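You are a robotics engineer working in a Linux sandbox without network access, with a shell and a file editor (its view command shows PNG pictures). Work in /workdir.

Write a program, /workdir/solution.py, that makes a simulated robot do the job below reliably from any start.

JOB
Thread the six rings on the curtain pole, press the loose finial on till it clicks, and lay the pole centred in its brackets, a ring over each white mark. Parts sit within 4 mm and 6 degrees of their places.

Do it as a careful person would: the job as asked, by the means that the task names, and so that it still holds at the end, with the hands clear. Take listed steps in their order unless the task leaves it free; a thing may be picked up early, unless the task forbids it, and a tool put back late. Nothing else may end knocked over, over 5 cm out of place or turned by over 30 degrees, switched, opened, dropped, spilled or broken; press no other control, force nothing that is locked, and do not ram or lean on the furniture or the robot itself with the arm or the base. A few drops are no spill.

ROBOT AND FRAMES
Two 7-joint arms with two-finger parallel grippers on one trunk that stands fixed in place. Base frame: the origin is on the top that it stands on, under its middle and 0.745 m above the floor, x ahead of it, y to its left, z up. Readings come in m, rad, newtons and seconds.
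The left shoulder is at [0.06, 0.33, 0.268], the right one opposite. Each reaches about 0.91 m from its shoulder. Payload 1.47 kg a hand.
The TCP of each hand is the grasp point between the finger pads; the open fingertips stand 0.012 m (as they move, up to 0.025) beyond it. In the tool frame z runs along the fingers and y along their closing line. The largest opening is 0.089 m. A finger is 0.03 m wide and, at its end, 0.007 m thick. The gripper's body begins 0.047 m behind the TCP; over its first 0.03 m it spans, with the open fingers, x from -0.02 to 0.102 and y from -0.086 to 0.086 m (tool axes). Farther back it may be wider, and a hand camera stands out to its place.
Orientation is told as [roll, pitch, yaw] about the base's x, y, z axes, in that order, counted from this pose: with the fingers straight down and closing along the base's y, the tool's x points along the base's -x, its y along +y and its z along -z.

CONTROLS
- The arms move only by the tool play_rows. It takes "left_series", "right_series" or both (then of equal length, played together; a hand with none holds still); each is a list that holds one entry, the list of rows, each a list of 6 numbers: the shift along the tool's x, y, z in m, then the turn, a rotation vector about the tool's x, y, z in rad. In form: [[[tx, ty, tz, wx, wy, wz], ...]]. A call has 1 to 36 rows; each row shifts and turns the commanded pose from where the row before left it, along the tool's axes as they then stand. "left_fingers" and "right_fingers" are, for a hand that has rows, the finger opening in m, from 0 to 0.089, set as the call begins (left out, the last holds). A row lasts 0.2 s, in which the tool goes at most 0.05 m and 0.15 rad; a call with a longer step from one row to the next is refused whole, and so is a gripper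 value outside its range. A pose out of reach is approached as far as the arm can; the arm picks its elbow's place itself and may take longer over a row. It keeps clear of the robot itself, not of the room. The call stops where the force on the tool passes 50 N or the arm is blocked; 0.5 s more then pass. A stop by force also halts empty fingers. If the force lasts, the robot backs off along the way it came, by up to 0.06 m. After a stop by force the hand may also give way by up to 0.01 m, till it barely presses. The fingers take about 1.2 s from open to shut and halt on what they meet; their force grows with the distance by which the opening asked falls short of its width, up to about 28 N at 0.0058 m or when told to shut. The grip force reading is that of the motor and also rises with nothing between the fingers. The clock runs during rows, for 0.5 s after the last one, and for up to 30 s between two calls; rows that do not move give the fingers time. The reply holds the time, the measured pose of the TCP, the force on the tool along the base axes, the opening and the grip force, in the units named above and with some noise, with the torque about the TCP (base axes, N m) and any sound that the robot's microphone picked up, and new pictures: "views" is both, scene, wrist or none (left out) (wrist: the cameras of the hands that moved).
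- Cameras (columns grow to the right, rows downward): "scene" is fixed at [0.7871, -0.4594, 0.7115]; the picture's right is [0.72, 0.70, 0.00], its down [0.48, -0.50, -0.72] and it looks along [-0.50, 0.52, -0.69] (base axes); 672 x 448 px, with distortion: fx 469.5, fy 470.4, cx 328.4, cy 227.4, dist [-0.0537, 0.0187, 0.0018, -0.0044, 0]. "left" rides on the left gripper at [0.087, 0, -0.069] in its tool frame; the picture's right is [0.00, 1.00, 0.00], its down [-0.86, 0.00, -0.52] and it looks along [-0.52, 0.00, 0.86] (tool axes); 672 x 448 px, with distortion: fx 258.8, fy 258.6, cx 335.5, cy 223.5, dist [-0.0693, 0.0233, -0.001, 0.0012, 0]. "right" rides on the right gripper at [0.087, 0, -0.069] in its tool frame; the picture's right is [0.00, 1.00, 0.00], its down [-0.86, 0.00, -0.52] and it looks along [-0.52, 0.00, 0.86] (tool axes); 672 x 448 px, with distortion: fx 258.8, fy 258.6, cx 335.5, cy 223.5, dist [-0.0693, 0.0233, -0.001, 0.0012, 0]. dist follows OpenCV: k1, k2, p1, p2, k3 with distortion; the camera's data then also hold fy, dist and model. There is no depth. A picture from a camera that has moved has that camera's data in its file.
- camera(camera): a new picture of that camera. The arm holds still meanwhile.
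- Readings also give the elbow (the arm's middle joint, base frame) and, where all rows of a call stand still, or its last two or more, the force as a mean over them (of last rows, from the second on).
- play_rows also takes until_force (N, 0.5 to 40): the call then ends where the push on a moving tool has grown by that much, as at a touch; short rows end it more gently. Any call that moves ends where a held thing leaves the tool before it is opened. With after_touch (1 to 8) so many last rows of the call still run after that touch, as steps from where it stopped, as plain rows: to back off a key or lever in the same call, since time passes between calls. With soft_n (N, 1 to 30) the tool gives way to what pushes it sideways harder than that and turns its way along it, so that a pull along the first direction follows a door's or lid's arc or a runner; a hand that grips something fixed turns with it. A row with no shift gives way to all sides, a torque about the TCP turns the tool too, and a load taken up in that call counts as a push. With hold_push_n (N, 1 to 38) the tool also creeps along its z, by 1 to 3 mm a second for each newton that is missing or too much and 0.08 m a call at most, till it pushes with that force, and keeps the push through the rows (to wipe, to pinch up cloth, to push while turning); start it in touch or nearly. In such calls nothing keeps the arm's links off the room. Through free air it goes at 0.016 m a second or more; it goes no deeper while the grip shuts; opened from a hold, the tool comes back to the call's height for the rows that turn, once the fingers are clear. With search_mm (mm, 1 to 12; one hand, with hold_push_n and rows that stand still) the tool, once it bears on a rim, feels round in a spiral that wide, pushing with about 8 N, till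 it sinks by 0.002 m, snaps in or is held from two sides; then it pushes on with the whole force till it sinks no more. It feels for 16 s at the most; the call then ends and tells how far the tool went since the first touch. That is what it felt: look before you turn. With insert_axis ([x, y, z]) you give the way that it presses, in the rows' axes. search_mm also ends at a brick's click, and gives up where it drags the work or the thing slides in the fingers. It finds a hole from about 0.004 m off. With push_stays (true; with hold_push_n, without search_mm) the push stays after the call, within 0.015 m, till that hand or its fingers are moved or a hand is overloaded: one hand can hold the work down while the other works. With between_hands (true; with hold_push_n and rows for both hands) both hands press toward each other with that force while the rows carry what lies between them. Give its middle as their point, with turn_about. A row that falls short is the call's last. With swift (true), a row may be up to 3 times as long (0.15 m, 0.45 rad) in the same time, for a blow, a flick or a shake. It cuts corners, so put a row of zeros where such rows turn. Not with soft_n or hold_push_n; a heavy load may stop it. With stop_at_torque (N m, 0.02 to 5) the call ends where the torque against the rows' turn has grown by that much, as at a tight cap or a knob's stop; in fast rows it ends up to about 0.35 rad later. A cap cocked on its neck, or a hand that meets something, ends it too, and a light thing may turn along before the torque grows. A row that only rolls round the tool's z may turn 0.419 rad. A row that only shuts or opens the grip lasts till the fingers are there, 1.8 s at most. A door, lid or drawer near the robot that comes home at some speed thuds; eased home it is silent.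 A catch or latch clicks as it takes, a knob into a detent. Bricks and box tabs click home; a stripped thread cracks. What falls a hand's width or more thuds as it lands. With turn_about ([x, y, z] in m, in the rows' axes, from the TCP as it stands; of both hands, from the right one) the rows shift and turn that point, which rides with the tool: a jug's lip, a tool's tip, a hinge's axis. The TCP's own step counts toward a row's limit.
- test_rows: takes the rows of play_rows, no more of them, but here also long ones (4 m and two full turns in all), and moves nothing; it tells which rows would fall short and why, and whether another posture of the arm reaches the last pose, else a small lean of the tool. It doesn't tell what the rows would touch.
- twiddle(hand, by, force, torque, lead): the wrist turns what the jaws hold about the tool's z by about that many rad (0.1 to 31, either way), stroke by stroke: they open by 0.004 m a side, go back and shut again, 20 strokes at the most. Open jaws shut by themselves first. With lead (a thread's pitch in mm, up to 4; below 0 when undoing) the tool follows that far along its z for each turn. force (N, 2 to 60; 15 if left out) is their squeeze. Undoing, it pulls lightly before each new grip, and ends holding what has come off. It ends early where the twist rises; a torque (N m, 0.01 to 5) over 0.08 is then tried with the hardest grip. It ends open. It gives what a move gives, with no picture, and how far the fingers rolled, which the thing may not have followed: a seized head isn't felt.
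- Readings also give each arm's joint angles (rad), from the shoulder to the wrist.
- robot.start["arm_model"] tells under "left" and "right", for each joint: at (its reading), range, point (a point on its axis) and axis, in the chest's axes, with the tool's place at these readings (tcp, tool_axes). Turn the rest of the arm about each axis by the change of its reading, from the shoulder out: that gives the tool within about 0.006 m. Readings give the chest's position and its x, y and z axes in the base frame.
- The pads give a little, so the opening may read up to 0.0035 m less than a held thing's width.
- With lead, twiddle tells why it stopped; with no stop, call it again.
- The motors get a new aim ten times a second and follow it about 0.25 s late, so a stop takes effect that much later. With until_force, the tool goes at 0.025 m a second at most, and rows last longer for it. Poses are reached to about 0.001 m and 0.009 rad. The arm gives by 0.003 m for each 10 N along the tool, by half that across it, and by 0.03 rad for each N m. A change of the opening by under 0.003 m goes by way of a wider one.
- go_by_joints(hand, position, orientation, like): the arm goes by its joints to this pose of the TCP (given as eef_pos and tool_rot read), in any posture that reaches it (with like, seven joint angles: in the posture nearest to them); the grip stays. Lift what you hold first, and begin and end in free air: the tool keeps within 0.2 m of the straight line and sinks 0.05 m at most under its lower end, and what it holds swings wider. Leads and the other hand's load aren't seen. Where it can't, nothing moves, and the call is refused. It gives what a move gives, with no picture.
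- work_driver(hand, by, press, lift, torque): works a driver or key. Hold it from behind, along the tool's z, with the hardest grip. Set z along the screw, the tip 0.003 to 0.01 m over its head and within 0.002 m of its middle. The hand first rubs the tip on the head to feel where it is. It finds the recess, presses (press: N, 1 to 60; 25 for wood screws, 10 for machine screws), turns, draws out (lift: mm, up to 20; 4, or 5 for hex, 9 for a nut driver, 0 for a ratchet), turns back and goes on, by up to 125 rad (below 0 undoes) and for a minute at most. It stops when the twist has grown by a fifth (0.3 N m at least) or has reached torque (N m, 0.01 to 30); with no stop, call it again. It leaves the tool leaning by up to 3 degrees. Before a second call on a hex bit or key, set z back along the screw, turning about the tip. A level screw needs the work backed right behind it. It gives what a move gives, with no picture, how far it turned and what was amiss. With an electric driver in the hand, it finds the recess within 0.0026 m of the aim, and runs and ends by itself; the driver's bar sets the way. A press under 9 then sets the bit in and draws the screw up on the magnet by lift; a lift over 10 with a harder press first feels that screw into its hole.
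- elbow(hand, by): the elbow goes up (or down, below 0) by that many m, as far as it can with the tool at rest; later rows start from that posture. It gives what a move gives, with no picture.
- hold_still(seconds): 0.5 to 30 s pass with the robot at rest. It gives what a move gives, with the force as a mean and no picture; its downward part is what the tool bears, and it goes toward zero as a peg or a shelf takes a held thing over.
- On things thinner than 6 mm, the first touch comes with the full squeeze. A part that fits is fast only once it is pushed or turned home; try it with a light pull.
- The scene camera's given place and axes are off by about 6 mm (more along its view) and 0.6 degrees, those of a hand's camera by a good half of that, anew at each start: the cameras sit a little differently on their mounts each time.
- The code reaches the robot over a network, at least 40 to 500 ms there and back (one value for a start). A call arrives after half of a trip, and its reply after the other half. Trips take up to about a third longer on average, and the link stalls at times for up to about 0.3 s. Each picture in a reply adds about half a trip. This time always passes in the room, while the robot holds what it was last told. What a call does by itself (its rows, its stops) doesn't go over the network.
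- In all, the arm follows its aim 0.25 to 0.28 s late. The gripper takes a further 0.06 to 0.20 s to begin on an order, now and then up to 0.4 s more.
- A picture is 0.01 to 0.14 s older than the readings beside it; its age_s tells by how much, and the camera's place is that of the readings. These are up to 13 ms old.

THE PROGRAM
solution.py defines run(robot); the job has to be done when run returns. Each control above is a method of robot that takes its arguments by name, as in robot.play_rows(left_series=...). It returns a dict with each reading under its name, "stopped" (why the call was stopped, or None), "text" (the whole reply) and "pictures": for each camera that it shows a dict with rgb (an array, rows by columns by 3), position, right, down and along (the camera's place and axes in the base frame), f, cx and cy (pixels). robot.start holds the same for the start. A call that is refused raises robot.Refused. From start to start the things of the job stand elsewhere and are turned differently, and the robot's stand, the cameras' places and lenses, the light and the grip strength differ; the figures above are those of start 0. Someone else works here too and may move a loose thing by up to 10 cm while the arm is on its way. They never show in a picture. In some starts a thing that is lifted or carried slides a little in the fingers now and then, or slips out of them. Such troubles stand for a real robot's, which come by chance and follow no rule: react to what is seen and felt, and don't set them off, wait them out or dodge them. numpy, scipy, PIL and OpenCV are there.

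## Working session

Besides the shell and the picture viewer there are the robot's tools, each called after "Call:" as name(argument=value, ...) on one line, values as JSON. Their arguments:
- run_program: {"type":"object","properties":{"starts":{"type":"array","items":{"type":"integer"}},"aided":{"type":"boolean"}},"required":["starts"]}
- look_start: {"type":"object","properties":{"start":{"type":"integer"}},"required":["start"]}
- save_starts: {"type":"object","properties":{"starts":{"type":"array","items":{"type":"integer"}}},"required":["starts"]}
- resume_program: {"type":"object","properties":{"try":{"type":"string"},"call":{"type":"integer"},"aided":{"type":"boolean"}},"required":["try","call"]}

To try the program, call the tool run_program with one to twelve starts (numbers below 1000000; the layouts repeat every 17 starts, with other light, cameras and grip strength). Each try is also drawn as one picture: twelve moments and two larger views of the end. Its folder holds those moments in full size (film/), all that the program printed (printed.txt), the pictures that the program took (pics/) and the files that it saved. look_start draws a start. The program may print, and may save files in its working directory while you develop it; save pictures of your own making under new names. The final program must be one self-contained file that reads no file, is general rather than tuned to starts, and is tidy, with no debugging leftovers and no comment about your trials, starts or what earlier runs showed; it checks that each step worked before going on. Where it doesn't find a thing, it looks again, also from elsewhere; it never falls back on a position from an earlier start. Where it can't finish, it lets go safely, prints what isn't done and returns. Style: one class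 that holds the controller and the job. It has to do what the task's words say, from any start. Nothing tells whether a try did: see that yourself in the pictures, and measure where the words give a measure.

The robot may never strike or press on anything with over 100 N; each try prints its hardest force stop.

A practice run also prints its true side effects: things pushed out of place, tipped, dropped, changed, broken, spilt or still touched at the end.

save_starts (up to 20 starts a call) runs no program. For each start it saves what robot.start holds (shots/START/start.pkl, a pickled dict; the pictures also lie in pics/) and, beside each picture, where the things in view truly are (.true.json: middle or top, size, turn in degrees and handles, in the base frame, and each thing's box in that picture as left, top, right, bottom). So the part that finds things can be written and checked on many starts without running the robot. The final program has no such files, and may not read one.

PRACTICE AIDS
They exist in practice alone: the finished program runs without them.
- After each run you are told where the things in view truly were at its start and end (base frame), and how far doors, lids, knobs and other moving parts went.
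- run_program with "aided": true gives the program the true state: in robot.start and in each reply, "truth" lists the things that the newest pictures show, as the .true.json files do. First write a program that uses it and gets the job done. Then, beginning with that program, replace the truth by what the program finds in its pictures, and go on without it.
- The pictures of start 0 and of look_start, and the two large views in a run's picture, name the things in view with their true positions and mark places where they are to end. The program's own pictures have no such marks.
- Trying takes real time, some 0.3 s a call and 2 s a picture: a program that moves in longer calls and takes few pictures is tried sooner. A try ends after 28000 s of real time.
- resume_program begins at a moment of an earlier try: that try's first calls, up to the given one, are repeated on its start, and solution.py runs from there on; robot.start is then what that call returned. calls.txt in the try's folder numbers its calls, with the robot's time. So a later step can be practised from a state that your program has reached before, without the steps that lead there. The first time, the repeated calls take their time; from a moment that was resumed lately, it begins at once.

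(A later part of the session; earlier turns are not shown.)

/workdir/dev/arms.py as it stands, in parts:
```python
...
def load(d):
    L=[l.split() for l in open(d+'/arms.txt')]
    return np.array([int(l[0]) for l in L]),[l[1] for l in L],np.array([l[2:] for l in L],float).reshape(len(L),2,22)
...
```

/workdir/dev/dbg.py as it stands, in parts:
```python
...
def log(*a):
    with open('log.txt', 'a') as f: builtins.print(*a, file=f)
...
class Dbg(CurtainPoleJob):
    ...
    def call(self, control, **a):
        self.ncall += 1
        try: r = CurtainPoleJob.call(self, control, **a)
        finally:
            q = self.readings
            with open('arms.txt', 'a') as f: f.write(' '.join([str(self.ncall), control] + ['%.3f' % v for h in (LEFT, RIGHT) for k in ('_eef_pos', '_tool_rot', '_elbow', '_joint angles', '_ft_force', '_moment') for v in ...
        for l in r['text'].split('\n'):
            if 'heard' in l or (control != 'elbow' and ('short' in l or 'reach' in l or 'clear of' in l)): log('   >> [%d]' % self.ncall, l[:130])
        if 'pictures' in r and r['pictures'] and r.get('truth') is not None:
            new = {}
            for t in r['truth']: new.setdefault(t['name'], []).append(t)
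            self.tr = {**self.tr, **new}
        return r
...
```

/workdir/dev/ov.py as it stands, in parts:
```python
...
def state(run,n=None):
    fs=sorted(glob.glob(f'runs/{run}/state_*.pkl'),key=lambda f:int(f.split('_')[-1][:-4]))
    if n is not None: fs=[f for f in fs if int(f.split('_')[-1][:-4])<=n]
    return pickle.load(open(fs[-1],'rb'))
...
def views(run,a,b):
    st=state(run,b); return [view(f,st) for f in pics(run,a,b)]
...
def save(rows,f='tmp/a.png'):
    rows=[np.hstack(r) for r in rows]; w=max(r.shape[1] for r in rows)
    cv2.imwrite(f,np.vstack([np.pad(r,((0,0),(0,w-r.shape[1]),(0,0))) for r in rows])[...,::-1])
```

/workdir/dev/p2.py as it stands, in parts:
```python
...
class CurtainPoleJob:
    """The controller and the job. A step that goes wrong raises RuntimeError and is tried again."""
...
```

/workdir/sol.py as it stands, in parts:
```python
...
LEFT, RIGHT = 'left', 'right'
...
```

```bash
cd /workdir && cat >> dev/ov.py <<'E'
def job_at(run,n):
    from arms import load
    k,c,a=load('runs/'+run); i=list(k).index(n)
    job=CurtainPoleJob(SimpleNamespace(start={})); vars(job).update(state(run,n-1))
    for j,h in enumerate((LEFT,RIGHT)):
        job.readings.update({h+'_eef_pos':a[i,j,:3],h+'_tool_rot':a[i,j,3:6],h+'_width':.016})
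    return job
def loglines(run,key):
    return [(int(l[1:].split()[0]),l) for l in open(f'runs/{run}/log.txt') if l.startswith('[') and key in l]
E
sed -i "s/'%.3f' % v/'%.4f' % v/" dev/dbg.py
grep -A3 "  batten" runs/025_start28/log.txt | head -5 | cut -c1-200; grep -A4 "came down" runs/025_start3[13]/log.txt | grep "held pole" | cut -c1-200;  grep -A8 "came down" runs/025_start3[13]/log.txt | grep "held pole" | cut -c1-200
cat > dev/t22.py <<'E'
from ov import *
rows=[]
for run in ('025_start28','025_start20','025_start17'):
    n=loglines(run,'  batten')[0][0]
    vs=views(run,n-6,n)[-3:]
    rows.append([v.rgb.astype(np.uint8) for v in vs[:2]])
save(rows)
E
python3 dev/t22.py
```

```text
[156 301s]   batten [0.5 0.4 0. ] 0.98
[156 301s]  held pole tip moved [ -0.3  11.4 -60.3] err [ 0.2 16.2 -2.9] tilt 101.2/101 yaw 90.0/-133.0 0.50
[159 305s]  held pole tip moved [ -0.1 -16.1  -3. ] err [0.  0.1 0.2] tilt 90.6/91 yaw 89.9/-176.0 0.72
[169 328s] lay [-0.3 31.7 77.1] rings [-34.6   7.4  49.4  91.4 133.4 175.4] [ -6.5  30.9  35.   71.7  78.7 161. ] [57, 57, 78, 65, 84, 61]
--
runs/025_start33/log.txt-[186 271s]  held pole tip moved [ -0.4  -5.4 -60.9] err [-0.7 -0.3 -0.1] tilt 102.0/102 yaw 90.0/-134.0 0.66
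runs/025_start33/log.txt-[189 274s]  held pole tip moved [ 0.4 -0.3  0.2] err [-0.5 -1.   0.4] tilt 90.3/90 yaw 89.9/-178.0 0.66
runs/025_start31/log.txt-[203 347s]  held pole tip moved [  0.9  -0.7 -17.3] err [-0.5  0.1  0.2] tilt 93.3/93 yaw 89.1/-164.0 0.66
runs/025_start33/log.txt-[186 271s]  held pole tip moved [ -0.4  -5.4 -60.9] err [-0.7 -0.3 -0.1] tilt 102.0/102 yaw 90.0/-134.0 0.66
runs/025_start33/log.txt-[189 274s]  held pole tip moved [ 0.4 -0.3  0.2] err [-0.5 -1.   0.4] tilt 90.3/90 yaw 89.9/-178.0 0.66
```

View /workdir/tmp/a.png

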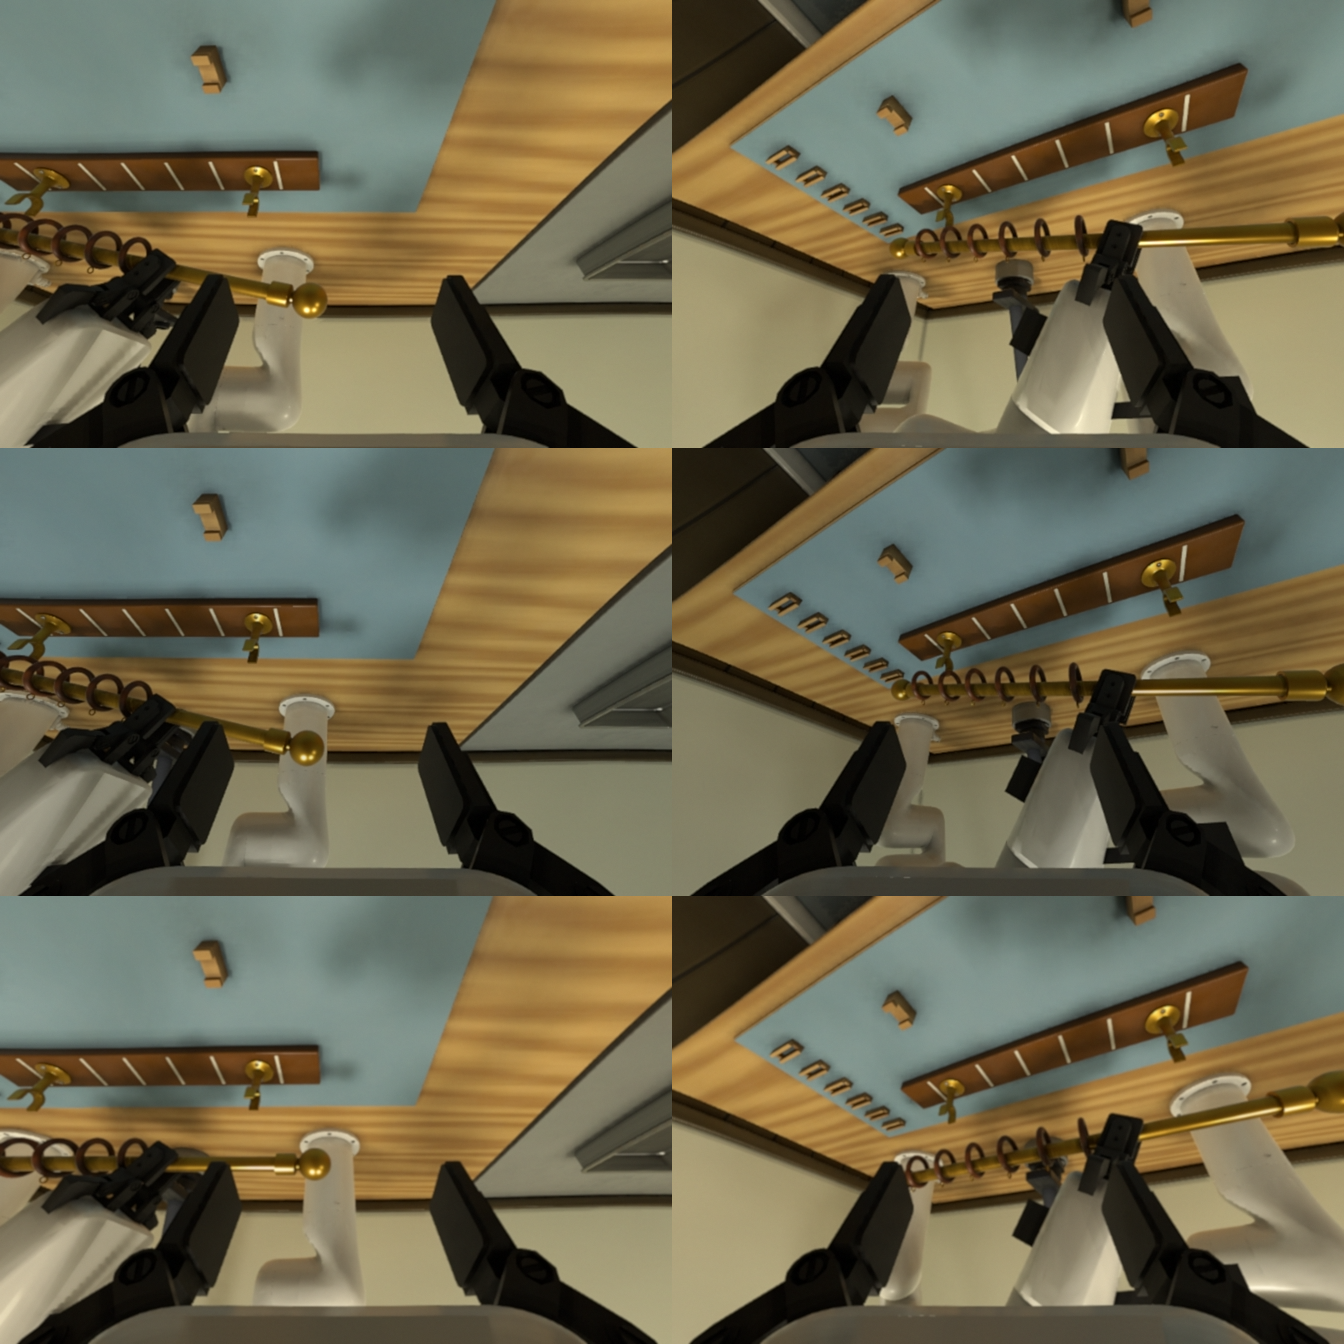

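```bash
cd /workdir && wc -l dev/p1.py dev/p2.py dev/dbg.py dev/ov.py && cat dev/p1.py | head -520
```

```text
  464 dev/p1.py
  773 dev/p2.py
   96 dev/dbg.py
   37 dev/ov.py
 1370 total
"""Thread six rings on a curtain pole, press its finial on and lay it centred in its brackets.

The left hand spears the row of rings with the pole and holds it while the right hand presses
the finial on. The right hand then spreads the rings over the marks. All places come from the
wrist cameras, which are first calibrated on the batten's marks. Lengths are in metres.
"""
from types import SimpleNamespace

import cv2
import numpy as np
from scipy.spatial.transform import Rotation

X, Y, Z = np.eye(3)
DEG = np.pi / 180

# The robot.
LEFT, RIGHT = 'left', 'right'
SIDE = {LEFT: 1, RIGHT: -1}
SHOULDERS = {hand: np.array([0.06, 0.33 * side, 0.268]) for hand, side in SIDE.items()}
WRIST = 0.247
DOWN = np.diag([-1.0, 1.0, -1.0])
CAMERA = np.array([0.087, 0.0, -0.069])
OPEN = 0.089
FINGERTIP = 0.025
FINGER = np.array([(x, y, z) for x in (-0.015, 0, 0.015) for y in (0.0, 0.008) for z in (0.024, 0.01, -0.01)])
PALM = np.array([(x, y, -0.047) for x in np.linspace(-0.02, 0.102, 7) for y in np.linspace(-0.06, 0.06, 7)])

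# The board and the batten. Places count from the batten's middle. The round parts of a bracket are
# (x, y, z, radius); table, board, batten, ring holders, brackets and rests are blocks (middle, half size).
BOARD_TOP = 0.009
MARK_TOP = 0.0275
MARKS = np.array([-0.175, -0.09, -0.03, 0.03, 0.09, 0.175])
FORK = 0.15
SEAT = 0.075
BRACKET = ([(0.012 * np.cos(a), 0.012 * np.sin(a), 0.03, 0.006) for a in np.arange(12) * 30 * DEG]
           + [(0, 0, z, 0.007) for z in np.arange(0.03, 0.065, 0.005)]
           + [(x, 0, z, 0.006) for x in (-0.009, 0.009) for z in np.arange(0.067, 0.088, 0.005)])
RACK = 0.042 * (np.arange(6) - 2.5)
REST = 0.136
BLOCKS = np.array([(0, 0, 0, 2, 2, 0), (0.05, 0, 0, 0.15, 0.39, BOARD_TOP), (0, 0, 0, 0.03, 0.23, 0.027)]
                  + [(0.05, 0.33, 0, 0.125, 0.03, 0.03)]
                  + [(0, y, 0, 0.016, 0.016, 0.088) for y in (-FORK, FORK)]
                  + [(REST, y, 0, 0.017, 0.008, 0.036) for y in (-0.13, 0.13)])
ROLLS = np.arange(-180, 180) * DEG

# The parts, as rods (from, to, radius), balls and rims (at, radius) and rings (at) on an axis.
# The pole's axis points from its middle to the tip, the finial's from its ball to its mouth.
TIP, COLLAR, BALL = 0.21, 0.192, 0.231
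MOUTH, SOCKET = BALL - COLLAR, TIP - COLLAR
POLE_RADIUS, BALL_RADIUS, RING_RADIUS, TUBE, EYELET = 0.008, 0.017, 0.018, 0.0035, 0.0255
SAG = RING_RADIUS - TUBE - POLE_RADIUS
RING = [('ring', 0)]
BEAD = [('ball', 0, BALL_RADIUS)]
SHAFT = [('rod', -COLLAR, COLLAR, POLE_RADIUS)]
BARE_END = [('rod', COLLAR, TIP - 0.002, POLE_RADIUS), ('rim', TIP, POLE_RADIUS - 0.0005)]
FINIAL = BEAD + [('rod', 0.023, MOUTH - 0.002, 0.0115), ('rim', MOUTH, 0.0113)]
FIXED_END, CAPPED_END = ([('ball', s * BALL, BALL_RADIUS), ('rim', s * COLLAR, 0.0113),
                          ('rod', s * (COLLAR + 0.002), s * (TIP - 0.002), 0.0115)] for s in (-1, 1))

# The patch of table that is searched, as a top view.
CELL = 0.003
GRID = np.stack(np.meshgrid(np.arange(0, 0.8, CELL), np.arange(-0.9, 0.7, CELL), [0], indexing='ij'), -1)[:, :, 0]


# ---------------------------------------------------------------- geometry

def vec(*values):
    return np.array(values, float)


def norm(v):
    return np.linalg.norm(v, axis=-1)


def unit(v):
    return v / (norm(v)[..., None] + 1e-12)


def turn(rotvec):
    return Rotation.from_rotvec(rotvec).as_matrix()


def angle_of(matrix):
    return Rotation.from_matrix(matrix).magnitude()


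def frame(axis, up=None):
    """Axes whose first is the given one and whose third lies toward up."""
    if up is None:
        up = Z if abs(axis[2]) < 0.9 else X
    side = unit(np.cross(up, axis))
    return np.column_stack([axis, side, np.cross(axis, side)])


def circle(axis, count, toward=None, reach=np.pi):
    """Radial and tangential unit vectors round an axis, as far as reach to both sides of a direction."""
    angle = reach * ((np.arange(count)[:, None] + 0.5) * 2 / count - 1)
    _, side, up = frame(axis, toward).T
    return up * np.cos(angle) - side * np.sin(angle), -side * np.cos(angle) - up * np.sin(angle)


def body(origin, axis):
    """The place of a part that is round about one axis."""
    return SimpleNamespace(origin=np.asarray(origin, float), axis=unit(np.asarray(axis, float)))


def facing(yaw, pitch=0.0):
    """Tool axes for a yaw and a lean of the fingers toward the camera's side, in degrees."""
    return turn(Z * yaw * DEG) @ turn(Y * pitch * DEG) @ DOWN


def yaw_and_lean(hand, position, axes):
    """Split tool axes into a lean and a yaw that is counted within the range of the wrist."""
    _, _, qz, qw = Rotation.from_matrix(axes @ DOWN).as_quat()
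    bearing = np.arctan2(*(position - SHOULDERS[hand])[1::-1])
    yaw = bearing + (2 * np.arctan2(qz, qw) - bearing) % (2 * np.pi)
    return yaw, Rotation.from_matrix(turn(-Z * yaw) @ axes @ DOWN).as_rotvec(), yaw - bearing


def elbow_room(hand, position, axes):
    """The shift of the tool away from the shoulder that keeps the elbow from folding back toward the walls."""
    wrist = position - WRIST * axes[:, 2]
    outward = (wrist - SHOULDERS[hand]) * (1, 1, 0)
    return unit(outward) * max(np.interp(wrist[2], (0.28, 0.4, 0.55), (0.23, 0.31, 0.35)) - norm(outward), 0)


# ---------------------------------------------------------------- pictures

def ramp(values, low, high):
    return np.clip((values - low) / (high - low), 0, 1).astype(np.float32)


def thin(image, width):
    """How far each pixel stands out as part of something narrower than so many pixels."""
    return cv2.morphologyEx(image, cv2.MORPH_TOPHAT, np.ones((width, width), np.uint8))


def make_view(camera, picture, balance=None):
    """A picture with its camera and with maps of how much each pixel looks like brass, wire, ring wood or a mark.

    Colours count from balance, the hue of the blue board, which is read from the picture if it is not given.
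    """
    rgb = picture['rgb'].astype(np.float32)
    log = np.log(cv2.GaussianBlur(rgb, (0, 0), 0.6) + 4)
    red, blue = log[..., 0] - log[..., 1], log[..., 2] - log[..., 1]
    if balance is None:
        bright = rgb[..., 1] > np.percentile(rgb[..., 1], 30)
        board = bright & (red < np.percentile(red[bright], 3) + 0.08)
        balance = np.median(red[board]), np.median(blue[board])
    red, blue = red - balance[0], blue - balance[1]
    brass = ramp(-blue - 1.6 * np.maximum(red - 0.4, 0), 0.65, 0.95)
    gleam = cv2.morphologyEx(brass, cv2.MORPH_CLOSE, np.ones((11, 11), np.uint8)) * ramp(rgb[..., 0], 200, 230)
    maps = dict(brass=np.maximum(brass, gleam),
                wire=ramp(thin(-blue, 7), 0.1, 0.55),
                wood=ramp(red + 0.25 * (blue + 0.55), 0.47, 0.62),
                white=ramp(thin(log[..., 2], 15), 0.3, 1.3))
    return SimpleNamespace(camera=camera, rgb=rgb, maps=maps, balance=balance, eye=vec(*picture['position']),
                           axes=np.column_stack([picture['right'], picture['down'], picture['along']]),
                           focal=vec(picture['f'], picture.get('fy', picture['f'])),
                           centre=vec(picture['cx'], picture['cy']), dist=picture.get('dist', np.zeros(5)))


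def remounted(view, error):
    """The view with its camera shifted and turned by six numbers in its own axes."""
    return SimpleNamespace(**{**vars(view), 'eye': view.eye + view.axes @ error[:3],
                              'axes': view.axes @ turn(error[3:])})


def project(view, points):
    local = (points - view.eye) @ view.axes
    depth = np.maximum(local[..., 2], 1e-3)
    x, y = np.clip(local[..., 0] / depth, -3, 3), np.clip(local[..., 1] / depth, -3, 3)
    k1, k2, p1, p2, k3 = view.dist
    r2 = x * x + y * y
    gain = np.maximum(1 + r2 * (k1 + r2 * (k2 + r2 * k3)), 0.7)
    return view.centre + view.focal * np.stack([x * gain + 2 * p1 * x * y + p2 * (r2 + 2 * x * x),
                                                y * gain + 2 * p2 * x * y + p1 * (r2 + 2 * y * y)], -1)


def in_picture(view, pixels):
    return np.all((pixels >= 3) & (pixels <= vec(*view.rgb.shape[1::-1]) - 4), -1)


def sample(image, pixels):
    pixels = pixels.astype(np.float32)
    return cv2.remap(image, pixels[..., 0], pixels[..., 1], cv2.INTER_LINEAR)


def without(view, points, radii):
    """The view with the brass of balls round these points blanked."""
    keep = np.ones(view.rgb.shape[:2], np.float32)
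    for point, radius in zip(points, radii):
        if (point - view.eye) @ view.axes[:, 2] > 0.03:
            edge = project(view, point + radius * circle(unit(view.eye - point), 12)[0])
            cv2.fillConvexPoly(keep, np.round(edge).astype(np.int32), 0)
    maps = {**view.maps, 'brass': view.maps['brass'] * keep, 'wire': view.maps['wire'] * keep}
    return SimpleNamespace(**{**vars(view), 'maps': maps})


def match(view, colour, height, inside, outside, step=2):
    """Find a flat pattern of points in the view: its score, middle and heading (within 90 degrees of x)."""
    top = cv2.GaussianBlur(sample(view.maps[colour], project(view, GRID + height * Z)), (0, 0), 0.6)
    points = np.array(inside + outside) / CELL
    weights = np.r_[np.full(len(inside), 1 / len(inside)), np.full(len(outside), -1 / len(outside))]
    half = int(norm(points).max()) + 1
    best = (-np.inf, None, None)
    for heading in np.arange(-90, 90, step) * DEG:
        kernel = np.zeros((2 * half + 1, 2 * half + 1), np.float32)
        np.add.at(kernel, tuple(np.round(turn(Z * heading)[:2, :2] @ points.T).astype(int) + half), weights)
        scores = cv2.filter2D(top, -1, kernel, borderType=cv2.BORDER_CONSTANT)
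        if scores.max() > best[0]:
            best = (scores.max(), GRID[np.unravel_index(scores.argmax(), scores.shape)] + height * Z, heading)
    return best


# ---------------------------------------------------------------- outlines

def outline(eye, centres, tangents, radius):
    """Where a tube through these centres ends as seen from the eye, and the outward normals there."""
    toward = eye - centres
    toward = toward - tangents * (toward * tangents).sum(-1, keepdims=True)
    lean = np.minimum(radius / norm(toward), 1)[..., None]
    normals = unit(toward) * lean + np.cross(tangents, unit(toward)) * np.sqrt(1 - lean ** 2)
    return centres + radius * normals, normals


def silhouette(eye, origin, axis, shape):
    """Outline points and normals of a shape, of a ring only on its near side. origin may be a stack of places."""
    parts = []
    for kind, at, *size in shape:
        centre = origin[..., None, :] + at * axis
        toward = unit(eye - centre.reshape(-1, 3).mean(0))
        if kind == 'rod':
            steps = np.linspace(0, size[0] - at, int(abs(size[0] - at) / 0.003) + 2)[:, None]
            parts += [outline(eye, centre + steps * axis, sense * axis, size[1]) for sense in (1, -1)]
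        elif kind == 'ball':
            parts.append(outline(eye, centre, circle(toward, 48)[1], size[0]))
        elif kind == 'rim':
            radial, tangents = circle(axis, 32)
            parts.append(outline(eye, centre + size[0] * radial, tangents * np.sign((eye - centre) @ axis)[..., None], 0))
        else:
            radial, tangents = circle(axis, 24, toward, 100 * DEG)
            parts += [outline(eye, centre + RING_RADIUS * radial, sense * tangents, TUBE) for sense in (1, -1)]
    return tuple(np.concatenate(part, -2) for part in zip(*parts))


def contrast(views, colour, shape, origins, axis):
    """For each origin, how much more of the colour lies just inside the shape's outline than just outside."""
    total, count = 0, 0
    for view in views:
        points, normals = silhouette(view.eye, np.reshape(origins, (-1, 3)), axis, shape)
        inner, outer = project(view, points - 0.003 * normals), project(view, points + 0.002 * normals)
        seen = in_picture(view, inner) & in_picture(view, outer)
        total = total + ((sample(view.maps[colour], inner) - sample(view.maps[colour], outer)) * seen).sum(1)
        count = count + seen.sum(1)
    return total / np.sqrt(np.maximum(count, 1) * max(count.max(), 0.3 * points.shape[1]))


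def best_place(views, colour, shape, origins, axes):
    """The body with the highest contrast among these origins and axes, and that contrast."""
    origins = np.reshape(origins, (-1, 3))
    scores = np.array([contrast(views, colour, shape, origins, axis) for axis in axes])
    i, k = np.unravel_index(scores.argmax(), scores.shape)
    return body(origins[k], axes[i]), scores[i, k]


def find_edges(view, pixels, normals, colour, span):
    """Along each normal, the offset of the edge where the colour ends, and how sure it is."""
    steps = np.arange(-span - 2, span + 2.01, 0.5)
    at = pixels[:, None] + steps[:, None] * normals[:, None]
    rgb, like = sample(view.rgb, at), sample(view.maps[colour], at)
    slope = norm(rgb[:, 2:] - rgb[:, :-2])
    slope = (slope[:, :-2] + 2 * slope[:, 1:-1] + slope[:, 2:]) / 4
    fall, steps = np.maximum(like[:, :-8] - like[:, 8:], 0), steps[4:-4]
    best = (np.sqrt(slope[:, 2:-2]) * fall * np.exp(-0.5 * (steps / span) ** 2)).argmax(1)
    rows = np.arange(len(pixels))
    peak = slope[rows[:, None], best[:, None] + np.arange(5)]
    peak = np.maximum(peak - 0.5 * peak.max(1, keepdims=True), 0) + 1e-6
    offsets = steps[best] + peak @ np.linspace(-1, 1, 5) / peak.sum(1)
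    return offsets, ramp(fall[rows, best], 0.2, 0.6) * in_picture(view, pixels)


def adjust(outlines, sigma, colour, spans):
    """Fit corrections x, each expected within its sigma, so that outlines(x) lie on edges of the colour.

    outlines(x) lists (view, points, normals). Returns x and the share of points in sight that met an edge.
    """
    def pixels(scaled):
        return np.vstack([project(view, points) for view, points, _ in outlines(scaled * sigma)])

    sigma = np.asarray(sigma, float)
    x, ones = np.zeros(len(sigma)), np.eye(len(sigma))
    for span in spans:
        edges, normals, in_sight = [], [], 0
        for view, points, planes in outlines(x * sigma):
            at = project(view, points)
            normals.append(unit((planes @ view.axes)[:, :2]))
            edges.append(find_edges(view, at, normals[-1], colour, span))
            in_sight += in_picture(view, at).sum()
        (offsets, sure), normals, base = np.hstack(edges), np.vstack(normals), pixels(x)
        slopes = np.column_stack([((pixels(x + 1e-3 * one) - base) * normals).sum(1) / 1e-3 for one in ones])
        step = np.zeros(len(x))
        for scale in np.geomspace(2 * span, max(1.0, span / 4), 6):
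            weighted = slopes.T * sure / (1 + ((offsets - slopes @ step) / scale) ** 2) ** 2
            step = np.linalg.solve(weighted @ slopes + ones, weighted @ offsets - x)
        x += step
    return x * sigma, ((sure > 0.3) & (np.abs(offsets - slopes @ step) < 1.2)).sum() / max(in_sight, 20)


def refine(views, colour, shape, guess, shift, tilt, spans, axes=None):
    """Fit a body's outline. shift (along these axes) and tilt (sideways, up) say how far off the guess may be."""
    own = frame(guess.axis, None if axes is None else axes[:, 2])
    axes = own if axes is None else axes
    inset = 0.0005 if colour == 'brass' else 0.0

    def placed(x):
        return body(guess.origin + axes @ x[:3], guess.axis + own[:, 1:] @ x[3:5])

    def outlines(x):
        part = placed(x)
        found = [(view, *silhouette(view.eye, part.origin, part.axis, shape)) for view in views]
        return [(view, points - (inset + x[5]) * normals, normals) for view, points, normals in found]

    x, support = adjust(outlines, [*np.broadcast_to(shift, 3), *np.broadcast_to(tilt, 2), 0.0002], colour, spans)
    return placed(x), support


# ---------------------------------------------------------------- the things of the job

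def see_batten(view):
    """The batten's rough middle and heading, from its marks."""
    across = np.linspace(-0.02, 0.02, 5)
    score, middle, heading = match(view, 'white', MARK_TOP, [(x, y) for y in MARKS for x in across],
                                   [(x, y + d) for y in MARKS for x in across for d in (-0.012, 0.012)])
    return vec(*middle[:2], heading) if score > 0.25 else None


def fit_batten(views, batten, spans, calibrate=()):
    """Refine the batten's x, y and heading, and with them the mounts of the cameras that are named."""
    edge = [(x, 0.002 * s, -s, 0) for s in (1, -1) for x in np.linspace(-0.021, 0.021, 8)]
    edge += [(0.025 * s, y, 0, s) for s in (1, -1) for y in (-0.0004, 0, 0.0004)]
    points = np.array([(x, y + mark, MARK_TOP) for mark in MARKS for x, y, _, _ in edge])
    tangents = np.array([(tx, ty, 0) for _ in MARKS for _, _, tx, ty in edge], float)

    def mounts(x):
        return dict(zip(calibrate, x[3:].reshape(-1, 6)))

    def outlines(x):
        axes = turn(Z * (batten[2] + x[2]))
        placed = points @ axes.T + vec(*(batten[:2] + x[:2]), 0)
        seen = [remounted(view, mounts(x).get(view.camera, np.zeros(6))) for view in views]
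        return [(view, *outline(view.eye, placed, tangents @ axes.T, 0.0)) for view in seen]

    x, support = adjust(outlines, [0.01, 0.01, 0.03] + ([0.003] * 3 + [0.008] * 3) * len(calibrate), 'white', spans)
    return batten + x[:3], mounts(x), support


def see_rack(view):
    """The rough place of the row of rings."""
    across = np.linspace(-0.012, 0.012, 5)
    score, middle, heading = match(view, 'wood', BOARD_TOP + 1.8 * RING_RADIUS, [(x, y) for x in RACK for y in across],
                                   [(x + d, y) for x in RACK for y in across for d in (-0.021, 0.021)], 3)
    return body((*middle[:2], BOARD_TOP + RING_RADIUS + TUBE), turn(Z * heading) @ X) if score > 0.25 else None


def fit_rack(views, guess):
    """The row of standing rings, and how many of them are seen in it."""
    shape = [('ring', at) for at in RACK]
    steps = np.arange(-0.012, 0.0121, 0.002)
    rack, _ = best_place(views, 'wood', shape, [guess.origin + (x, y, 0) for x in steps for y in steps], [guess.axis])
    rack, _ = refine(views, 'wood', shape, rack, (0.003, 0.003, 1e-5), (0.03, 1e-5), (4, 3, 2))
    return rack, contrast(views, 'wood', RING, rack.origin + RACK[:, None] * rack.axis, rack.axis)


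def see_pole(view, height):
    """The pole's rough middle and line."""
    along = np.arange(-0.21, 0.211, 0.01)
    score, middle, heading = match(view, 'brass', height, [(0, y) for y in along],
                                   [(x, y) for y in along for x in (-0.024, 0.024)])
    return body(middle, turn(Z * heading) @ Y) if score > 0.3 else None


def fit_pole(views, guess, far_end):
    """The pole near a rough line: first two stretches of its shaft, then its ends. None if it isn't there."""
    side = frame(guess.axis)[:, 1]
    stretches = []
    for at in (-0.11, 0.11):
        origins = [(guess.origin + at * guess.axis + x * side) * (1, 1, 0) + z * Z
                   for x in np.arange(-0.051, 0.052, 0.003) for z in np.arange(0.014, 0.11, 0.003)]
        stretches.append(best_place(views, 'brass', [('rod', -0.05, 0.05, POLE_RADIUS)], origins, [guess.axis])[0])
    line = body((stretches[0].origin + stretches[1].origin) / 2, stretches[1].origin - stretches[0].origin)
    line, _ = refine(views, 'brass', SHAFT, line, (1e-5, 0.005, 0.005), 0.05, (8, 4, 2))
    origins = line.origin + np.arange(-0.1, 0.1, 0.002)[:, None] * line.axis
    senses = (1,) if far_end is CAPPED_END else (1, -1)
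    pole, score = best_place(views, 'brass', FIXED_END + far_end, origins, [s * line.axis for s in senses])
    pole, support = refine(views, 'brass', SHAFT + FIXED_END + far_end, pole, 0.003, 0.02, (4, 2, 2))
    pole.score, pole.support = score, support
    return pole if score > 0.25 and support > 0.4 else None


def fit_rings(views, pole):
    """The rings on the pole, from its fixed finial to its tip."""
    places = np.arange(-COLLAR, TIP, 0.0015)
    origins = pole.origin + places[:, None] * pole.axis
    origins[:, 2] = np.maximum(origins[:, 2] - SAG, BOARD_TOP + RING_RADIUS + TUBE)
    axes = [turn(Z * skew * DEG) @ pole.axis for skew in (0, -15, 15, -30, 30)]
    scores = np.array([contrast(views, 'wood', RING, origins, axis) for axis in axes])
    rings = []
    while len(rings) < len(MARKS) and scores.max() > 0.15:
        i, k = np.unravel_index(scores.argmax(), scores.shape)
        ring, support = refine(views, 'wood', RING, body(origins[k], axes[i]), (0.003, 0.001, 0.001), 0.2, (4, 3, 2, 2))
        ring.place = (ring.origin - pole.origin) @ pole.axis
        ring.score, ring.support = scores.max(), support
        rings.append(ring)
        scores[:, np.abs(places - places[k]) < 1.8 * TUBE] = 0
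    return sorted(rings, key=lambda ring: ring.place)


def eyelet_scores(views, ring):
    """For each of the ROLLS of a ring from hanging with its eyelet down, how clearly the eyelet is seen there."""
    _, side, up = frame(ring.axis).T
    centres = ring.origin + EYELET * (np.sin(ROLLS)[:, None] * side - np.cos(ROLLS)[:, None] * up)
    radial = circle(ring.axis, 16)[0]
    scores = 0
    for view in views:
        wire, beside = (sample(view.maps['wire'], project(view, centres[:, None] + radius * radial)).mean(1)
                        for radius in (0.0033, 0.0065))
        scores = scores + np.maximum(wire - beside, 0)
    return scores


def fit_eyelets(views, rings):
    """Give each ring its roll, which is sought near the roll that they have in common."""
    wood = np.vstack([ring.origin + RING_RADIUS * circle(ring.axis, 48)[0] for ring in rings])
    views = [without(view, wood, np.full(len(wood), TUBE + 0.0003)) for view in views]
    scores = np.array([eyelet_scores(views, ring) for ring in rings])
    common = ROLLS[scores.sum(0).argmax()]
    for ring, own in zip(rings, scores * (np.cos(ROLLS - common) > np.cos(40 * DEG))):
        ring.roll = ROLLS[own.argmax()] if own.max() > 0.25 else common
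        ring.roll_score = own.max()


def see_finial(view):
    """The rough place of the most compact patch of brass."""
    radial = circle(Z, 12)[0][:, :2]
    score, middle, _ = match(view, 'brass', 0.04, [p for r in (0.005, 0.012) for p in r * radial],
                             list(0.034 * radial), 180)
    return middle if score > 0.35 else None


def fit_finial(views, guess):
    """The finial, standing or lying, near a rough place."""
    steps = np.arange(-0.045, 0.046, 0.003)
    origins = [(guess[0] + x, guess[1] + y, z) for x in steps for y in steps for z in np.arange(0.017, 0.07, 0.004)]
    ball, score = best_place(views, 'brass', BEAD, origins, [Z])
    ball, _ = refine(views, 'brass', BEAD, ball, 0.004, 1e-5, (5, 3, 2))
    if ball.origin[2] > MOUTH - 0.004:
        axes, tilt = [-Z], 1e-5
    else:
        axes, tilt = [unit(way - dip * Z) for way in circle(Z, 60)[0] for dip in (0.15, 0.4, -0.1)], 0.1
    finial, _ = best_place(views, 'brass', FINIAL[1:], ball.origin, axes)
    finial, support = refine(views, 'brass', FINIAL, finial, 0.002, tilt, (4, 2, 2))
    finial.score, finial.support = score, support
    return finial if score > 0.45 else None
```

```bash
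cd /workdir; cat dev/dbg.py; cat dev/ov.py; cat dev/mk.py; cat dev/ed.py
```

```text
# ======== dev wrapper
import pickle, traceback
np.set_printoptions(precision=1, suppress=True, linewidth=220)
import builtins
def log(*a):
    with open('log.txt', 'a') as f: builtins.print(*a, file=f)
def print(*a):
    log(*a); builtins.print(str(a[0])[:150] if 'Traceback' not in str(a[0]) else a[0])
class Dbg(CurtainPoleJob):
    dbg = None; rack = None; tr = {}; ncall = 0; depth = 0
    def call(self, control, **a):
        self.ncall += 1
        try: r = CurtainPoleJob.call(self, control, **a)
        finally:
            q = self.readings
            with open('arms.txt', 'a') as f: f.write(' '.join([str(self.ncall), control] + ['%.4f' % v for h in (LEFT, RIGHT) for k in ('_eef_pos', '_tool_rot', '_elbow', '_joint angles', '_ft_force', '_moment') for v in q[h + k]]) + '\n')
        for l in r['text'].split('\n'):
            if 'heard' in l or (control != 'elbow' and ('short' in l or 'reach' in l or 'clear of' in l)): log('   >> [%d]' % self.ncall, l[:130])
        if 'pictures' in r and r['pictures'] and r.get('truth') is not None:
            new = {}
            for t in r['truth']: new.setdefault(t['name'], []).append(t)
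            self.tr = {**self.tr, **new}
        return r
    def look(self, camera):
        v = CurtainPoleJob.look(self, camera); v.n = self.ncall
        return v
    def move(self, hand, goal, axes=None, point=0 * Z, *a, **k):
        ok = CurtainPoleJob.move(self, hand, goal, axes, point, *a, **k)
        p, R = self.pose(hand); e = p + R @ point - goal
        if not ok: self.say('   touch', hand, e * 1e3, self.readings[hand + '_ft_force'], self.readings[hand + '_moment'])
        elif norm(e) > 0.004: self.say('   off', hand, e * 1e3, self.readings[hand + '_joint angles'])
        return ok
    def say(self, *a): log('[%d %.0fs]' % (self.ncall, self.readings['clock']), *a)
    def perr(self, p):
        t = self.tr.get('curtain pole')
        if not t: return ''
        t = t[0]; c = p.origin - 0.019 * p.axis
        return 'err %s tilt %.1f/%s yaw %.1f/%s' % ((c - t['centre']) * 1e3, np.degrees(np.arccos(p.axis[2])), t['tilt'], np.degrees(np.arctan2(p.axis[1], p.axis[0])), t['yaw'])
    def ferr(self, f):
        t = self.tr.get('loose finial')
        if not t: return ''
        t = t[0]; return 'err %s tilt %.1f/%s' % ((f.origin + 0.011 * f.axis - t['centre']) * 1e3, np.degrees(np.arccos(-f.axis[2])), t['tilt'])
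    def survey(self):
        CurtainPoleJob.survey(self); self.say('survey', self.batten * 1e3, {k: v * 1e3 for k, v in self.mounts.items()}, {k: np.array(v) * 100 for k, v in self.balances.items()})
    def check_batten(self, views):
        b, _, sup = fit_batten(views, self.batten, (6, 3, 2)); self.say('  batten', (b - self.batten) * (1e3, 1e3, 57.3), '%.2f' % sup); CurtainPoleJob.check_batten(self, views)
    def aim_pole(self, *a, **k):
        self.say('  aim', a, self.dbg * 100 if isinstance(self.dbg, np.ndarray) else ''); return CurtainPoleJob.aim_pole(self, *a, **k)
    def find_rack(self, hand):
        r = CurtainPoleJob.find_rack(self, hand); self.say('rack', (r.origin - self.at(0, 0, 0)) * 1e3, r.axis * 1e3, r.scores * 100); return r
    def find_pole(self, hand):
        v = CurtainPoleJob.find_pole(self, hand); self.say('pole', (self.pole.origin - self.at(0, 0, 0)) * 1e3, self.perr(self.pole), '%.2f %.2f' % (self.pole.score, self.pole.support)); return v
    def find_finial(self):
        CurtainPoleJob.find_finial(self); f = self.finial; self.say('finial', (f.origin - self.at(0, 0, 0)) * 1e3, self.ferr(f), '%.2f %.2f' % (f.score, f.support))
    def reach_round_pole(self, *a):
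        r = CurtainPoleJob.reach_round_pole(self, *a); self.say('round', a, '%.2f' % self.pole.support); return r
    def measure_held_pole(self, views):
        o = self.where_held(LEFT); p = CurtainPoleJob.measure_held_pole(self, views)
        self.say(' held pole', 'tip moved', (p.origin + TIP * p.axis - o.origin - TIP * o.axis) * 1e3, self.perr(p), '%.2f' % p.support); return p
    def measure_held_finial(self, view):
        o = self.where_held(RIGHT); p = CurtainPoleJob.measure_held_finial(self, view)
        self.say(' held finial', 'moved', (p.origin - o.origin) * 1e3, (p.axis - o.axis) * 57.3, self.ferr(p), '%.2f' % p.support); return p
    def finial_depth(self):
        d = CurtainPoleJob.finial_depth(self); self.say('  depth %.1f' % (d * 1e3), self.clicked, self.readings['right_ft_force']); return d
    def take_finial(self):
        try: CurtainPoleJob.take_finial(self)
        finally:
            g = self.finial_grip
            if g: self.say('finial grip', np.degrees(Rotation.from_matrix(g.axes @ DOWN).as_euler('xyz')), g.point * 1e3, g.width, g.fit, '%.2f' % g.cost)
    def thread_rings(self):
        CurtainPoleJob.thread_rings(self); self.say('threaded', self.ring_places * 1e3, self.dbg[0] * 100, self.dbg[1] * 1e3)
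    def lay_pole(self):
        old = self.ring_places; self.dbg = []
        try: CurtainPoleJob.lay_pole(self)
        finally: self.say('lay', (self.pole.origin - self.at(0, 0, 0)) * 1e3, 'rings', old * 1e3, np.array([r.place for r in self.dbg]) * 1e3, [int(r.score * 100) for r in self.dbg])
    def inspect(self):
        r = CurtainPoleJob.inspect(self)
        self.say('inspect', self.batten * 1e3, 'shift %.1f' % (self.pole_shift() * 1e3), self.perr(self.pole))
        if r:
            log('    y', np.array([x.y for x in r]) * 1e3, 'skew', np.degrees([x.skew for x in r]), 'roll', np.degrees([x.roll for x in r]), 'sc', [int(x.score * 100) for x in r], [int(x.roll_score * 100) for x in r])
            t = sorted(self.tr.get('curtain ring', []), key=lambda t: t['centre'][1])
            if t: log('    T', np.array([x['centre'][1] - self.batten[1] for x in t]) * 1e3, 'yaw', [x['yaw'] for x in t], 'tilt', [x['tilt'] for x in t])
        return r
    def next_step(self):
        st = {k: v for k, v in vars(self).items() if k not in ('robot', 'readings')}
        pickle.dump(st, open('state_%03d.pkl' % self.ncall, 'wb'))
        return CurtainPoleJob.next_step(self)

RESUME = None
def run(robot):
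    job = Dbg(robot)
    if RESUME: vars(job).update(pickle.loads(RESUME))
    try: job.run()
    except Exception: print(traceback.format_exc(limit=-4))
import sys,pickle,json,glob,os; sys.path.insert(0,'.')
import sol; from sol import *
np.set_printoptions(precision=1,suppress=True,linewidth=200)
def state(run,n=None):
    fs=sorted(glob.glob(f'runs/{run}/state_*.pkl'),key=lambda f:int(f.split('_')[-1][:-4]))
    if n is not None: fs=[f for f in fs if int(f.split('_')[-1][:-4])<=n]
    return pickle.load(open(fs[-1],'rb'))
def pics(run,a,b):
    fs=sorted([f for f in glob.glob(f'runs/{run}/pics/*.png') if not os.path.basename(f).startswith('000')],key=lambda f:int(os.path.basename(f).split('_')[0]))
    cs=[int(l.split()[0]) for l in open(f'runs/{run}/calls.txt') if l.strip().endswith('camera')]
    cs=cs[len(cs)-len(fs):]
    return [f for f,c in zip(fs,cs) if a<=c<=b]
def view(f,st):
    p=json.load(open(f[:-4]+'.json')); p['rgb']=cv2.imread(f)[...,::-1]; cam=f[:-4].split('_')[-1]
    return remounted(make_view(cam,p,st['balances'].get(cam)),st['mounts'].get(cam,np.zeros(6)))
def views(run,a,b):
    st=state(run,b); return [view(f,st) for f in pics(run,a,b)]
def crop(v,centre,half,s=4,pts=None,m=None):
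    c=project(v,np.asarray(centre)[None])[0]; x0,y0=(c-half).astype(int); hx,hy=np.broadcast_to(half,2)
    src=v.rgb if m is None else np.repeat(v.maps[m][...,None]*255,3,2)
    M=np.float32([[s,0,(0.5-x0)*s-0.5],[0,s,(0.5-y0)*s-0.5]])
    im=cv2.warpAffine(src,M,(2*hx*s,2*hy*s),flags=cv2.INTER_CUBIC).clip(0,255).astype(np.uint8)
    if pts is not None:
        for q in project(v,pts): cv2.circle(im,tuple(int(t) for t in (q-[x0,y0]+.5)*s),1,(0,255,0),-1)
    return im
def save(rows,f='tmp/a.png'):
    rows=[np.hstack(r) for r in rows]; w=max(r.shape[1] for r in rows)
    cv2.imwrite(f,np.vstack([np.pad(r,((0,0),(0,w-r.shape[1]),(0,0))) for r in rows])[...,::-1])
def job_at(run,n):
    from arms import load
    k,c,a=load('runs/'+run); i=list(k).index(n)
    job=CurtainPoleJob(SimpleNamespace(start={})); vars(job).update(state(run,n-1))
    for j,h in enumerate((LEFT,RIGHT)):
        job.readings.update({h+'_eef_pos':a[i,j,:3],h+'_tool_rot':a[i,j,3:6],h+'_width':.016})
    return job
def loglines(run,key):
    return [(int(l[1:].split()[0]),l) for l in open(f'runs/{run}/log.txt') if l.startswith('[') and key in l]
import sys
s=open('dev/p1.py').read()+open('dev/p2.py').read()
open('sol.py','w').write(s)
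if len(sys.argv)>1 and sys.argv[1]=='final': open('solution.py','w').write(s)
else:
    d=open('dev/dbg.py').read()
    if len(sys.argv)>1: d=d.replace('RESUME = None','RESUME = %r'%open(sys.argv[1],'rb').read())
    open('solution.py','w').write(s+d)
def sub(f,*pairs):
    s=open(f).read()
    for a,b in zip(pairs[::2],pairs[1::2]):
        assert s.count(a)==1,(s.count(a),a)
        s=s.replace(a,b)
    open(f,'w').write(s)
def between(f,a,b,new):
    s=open(f).read(); i=s.index(a); j=s.index(b,i+1); open(f,'w').write(s[:i]+new+s[j:])
P1,P2,DB='dev/p1.py','dev/p2.py','dev/dbg.py'
```

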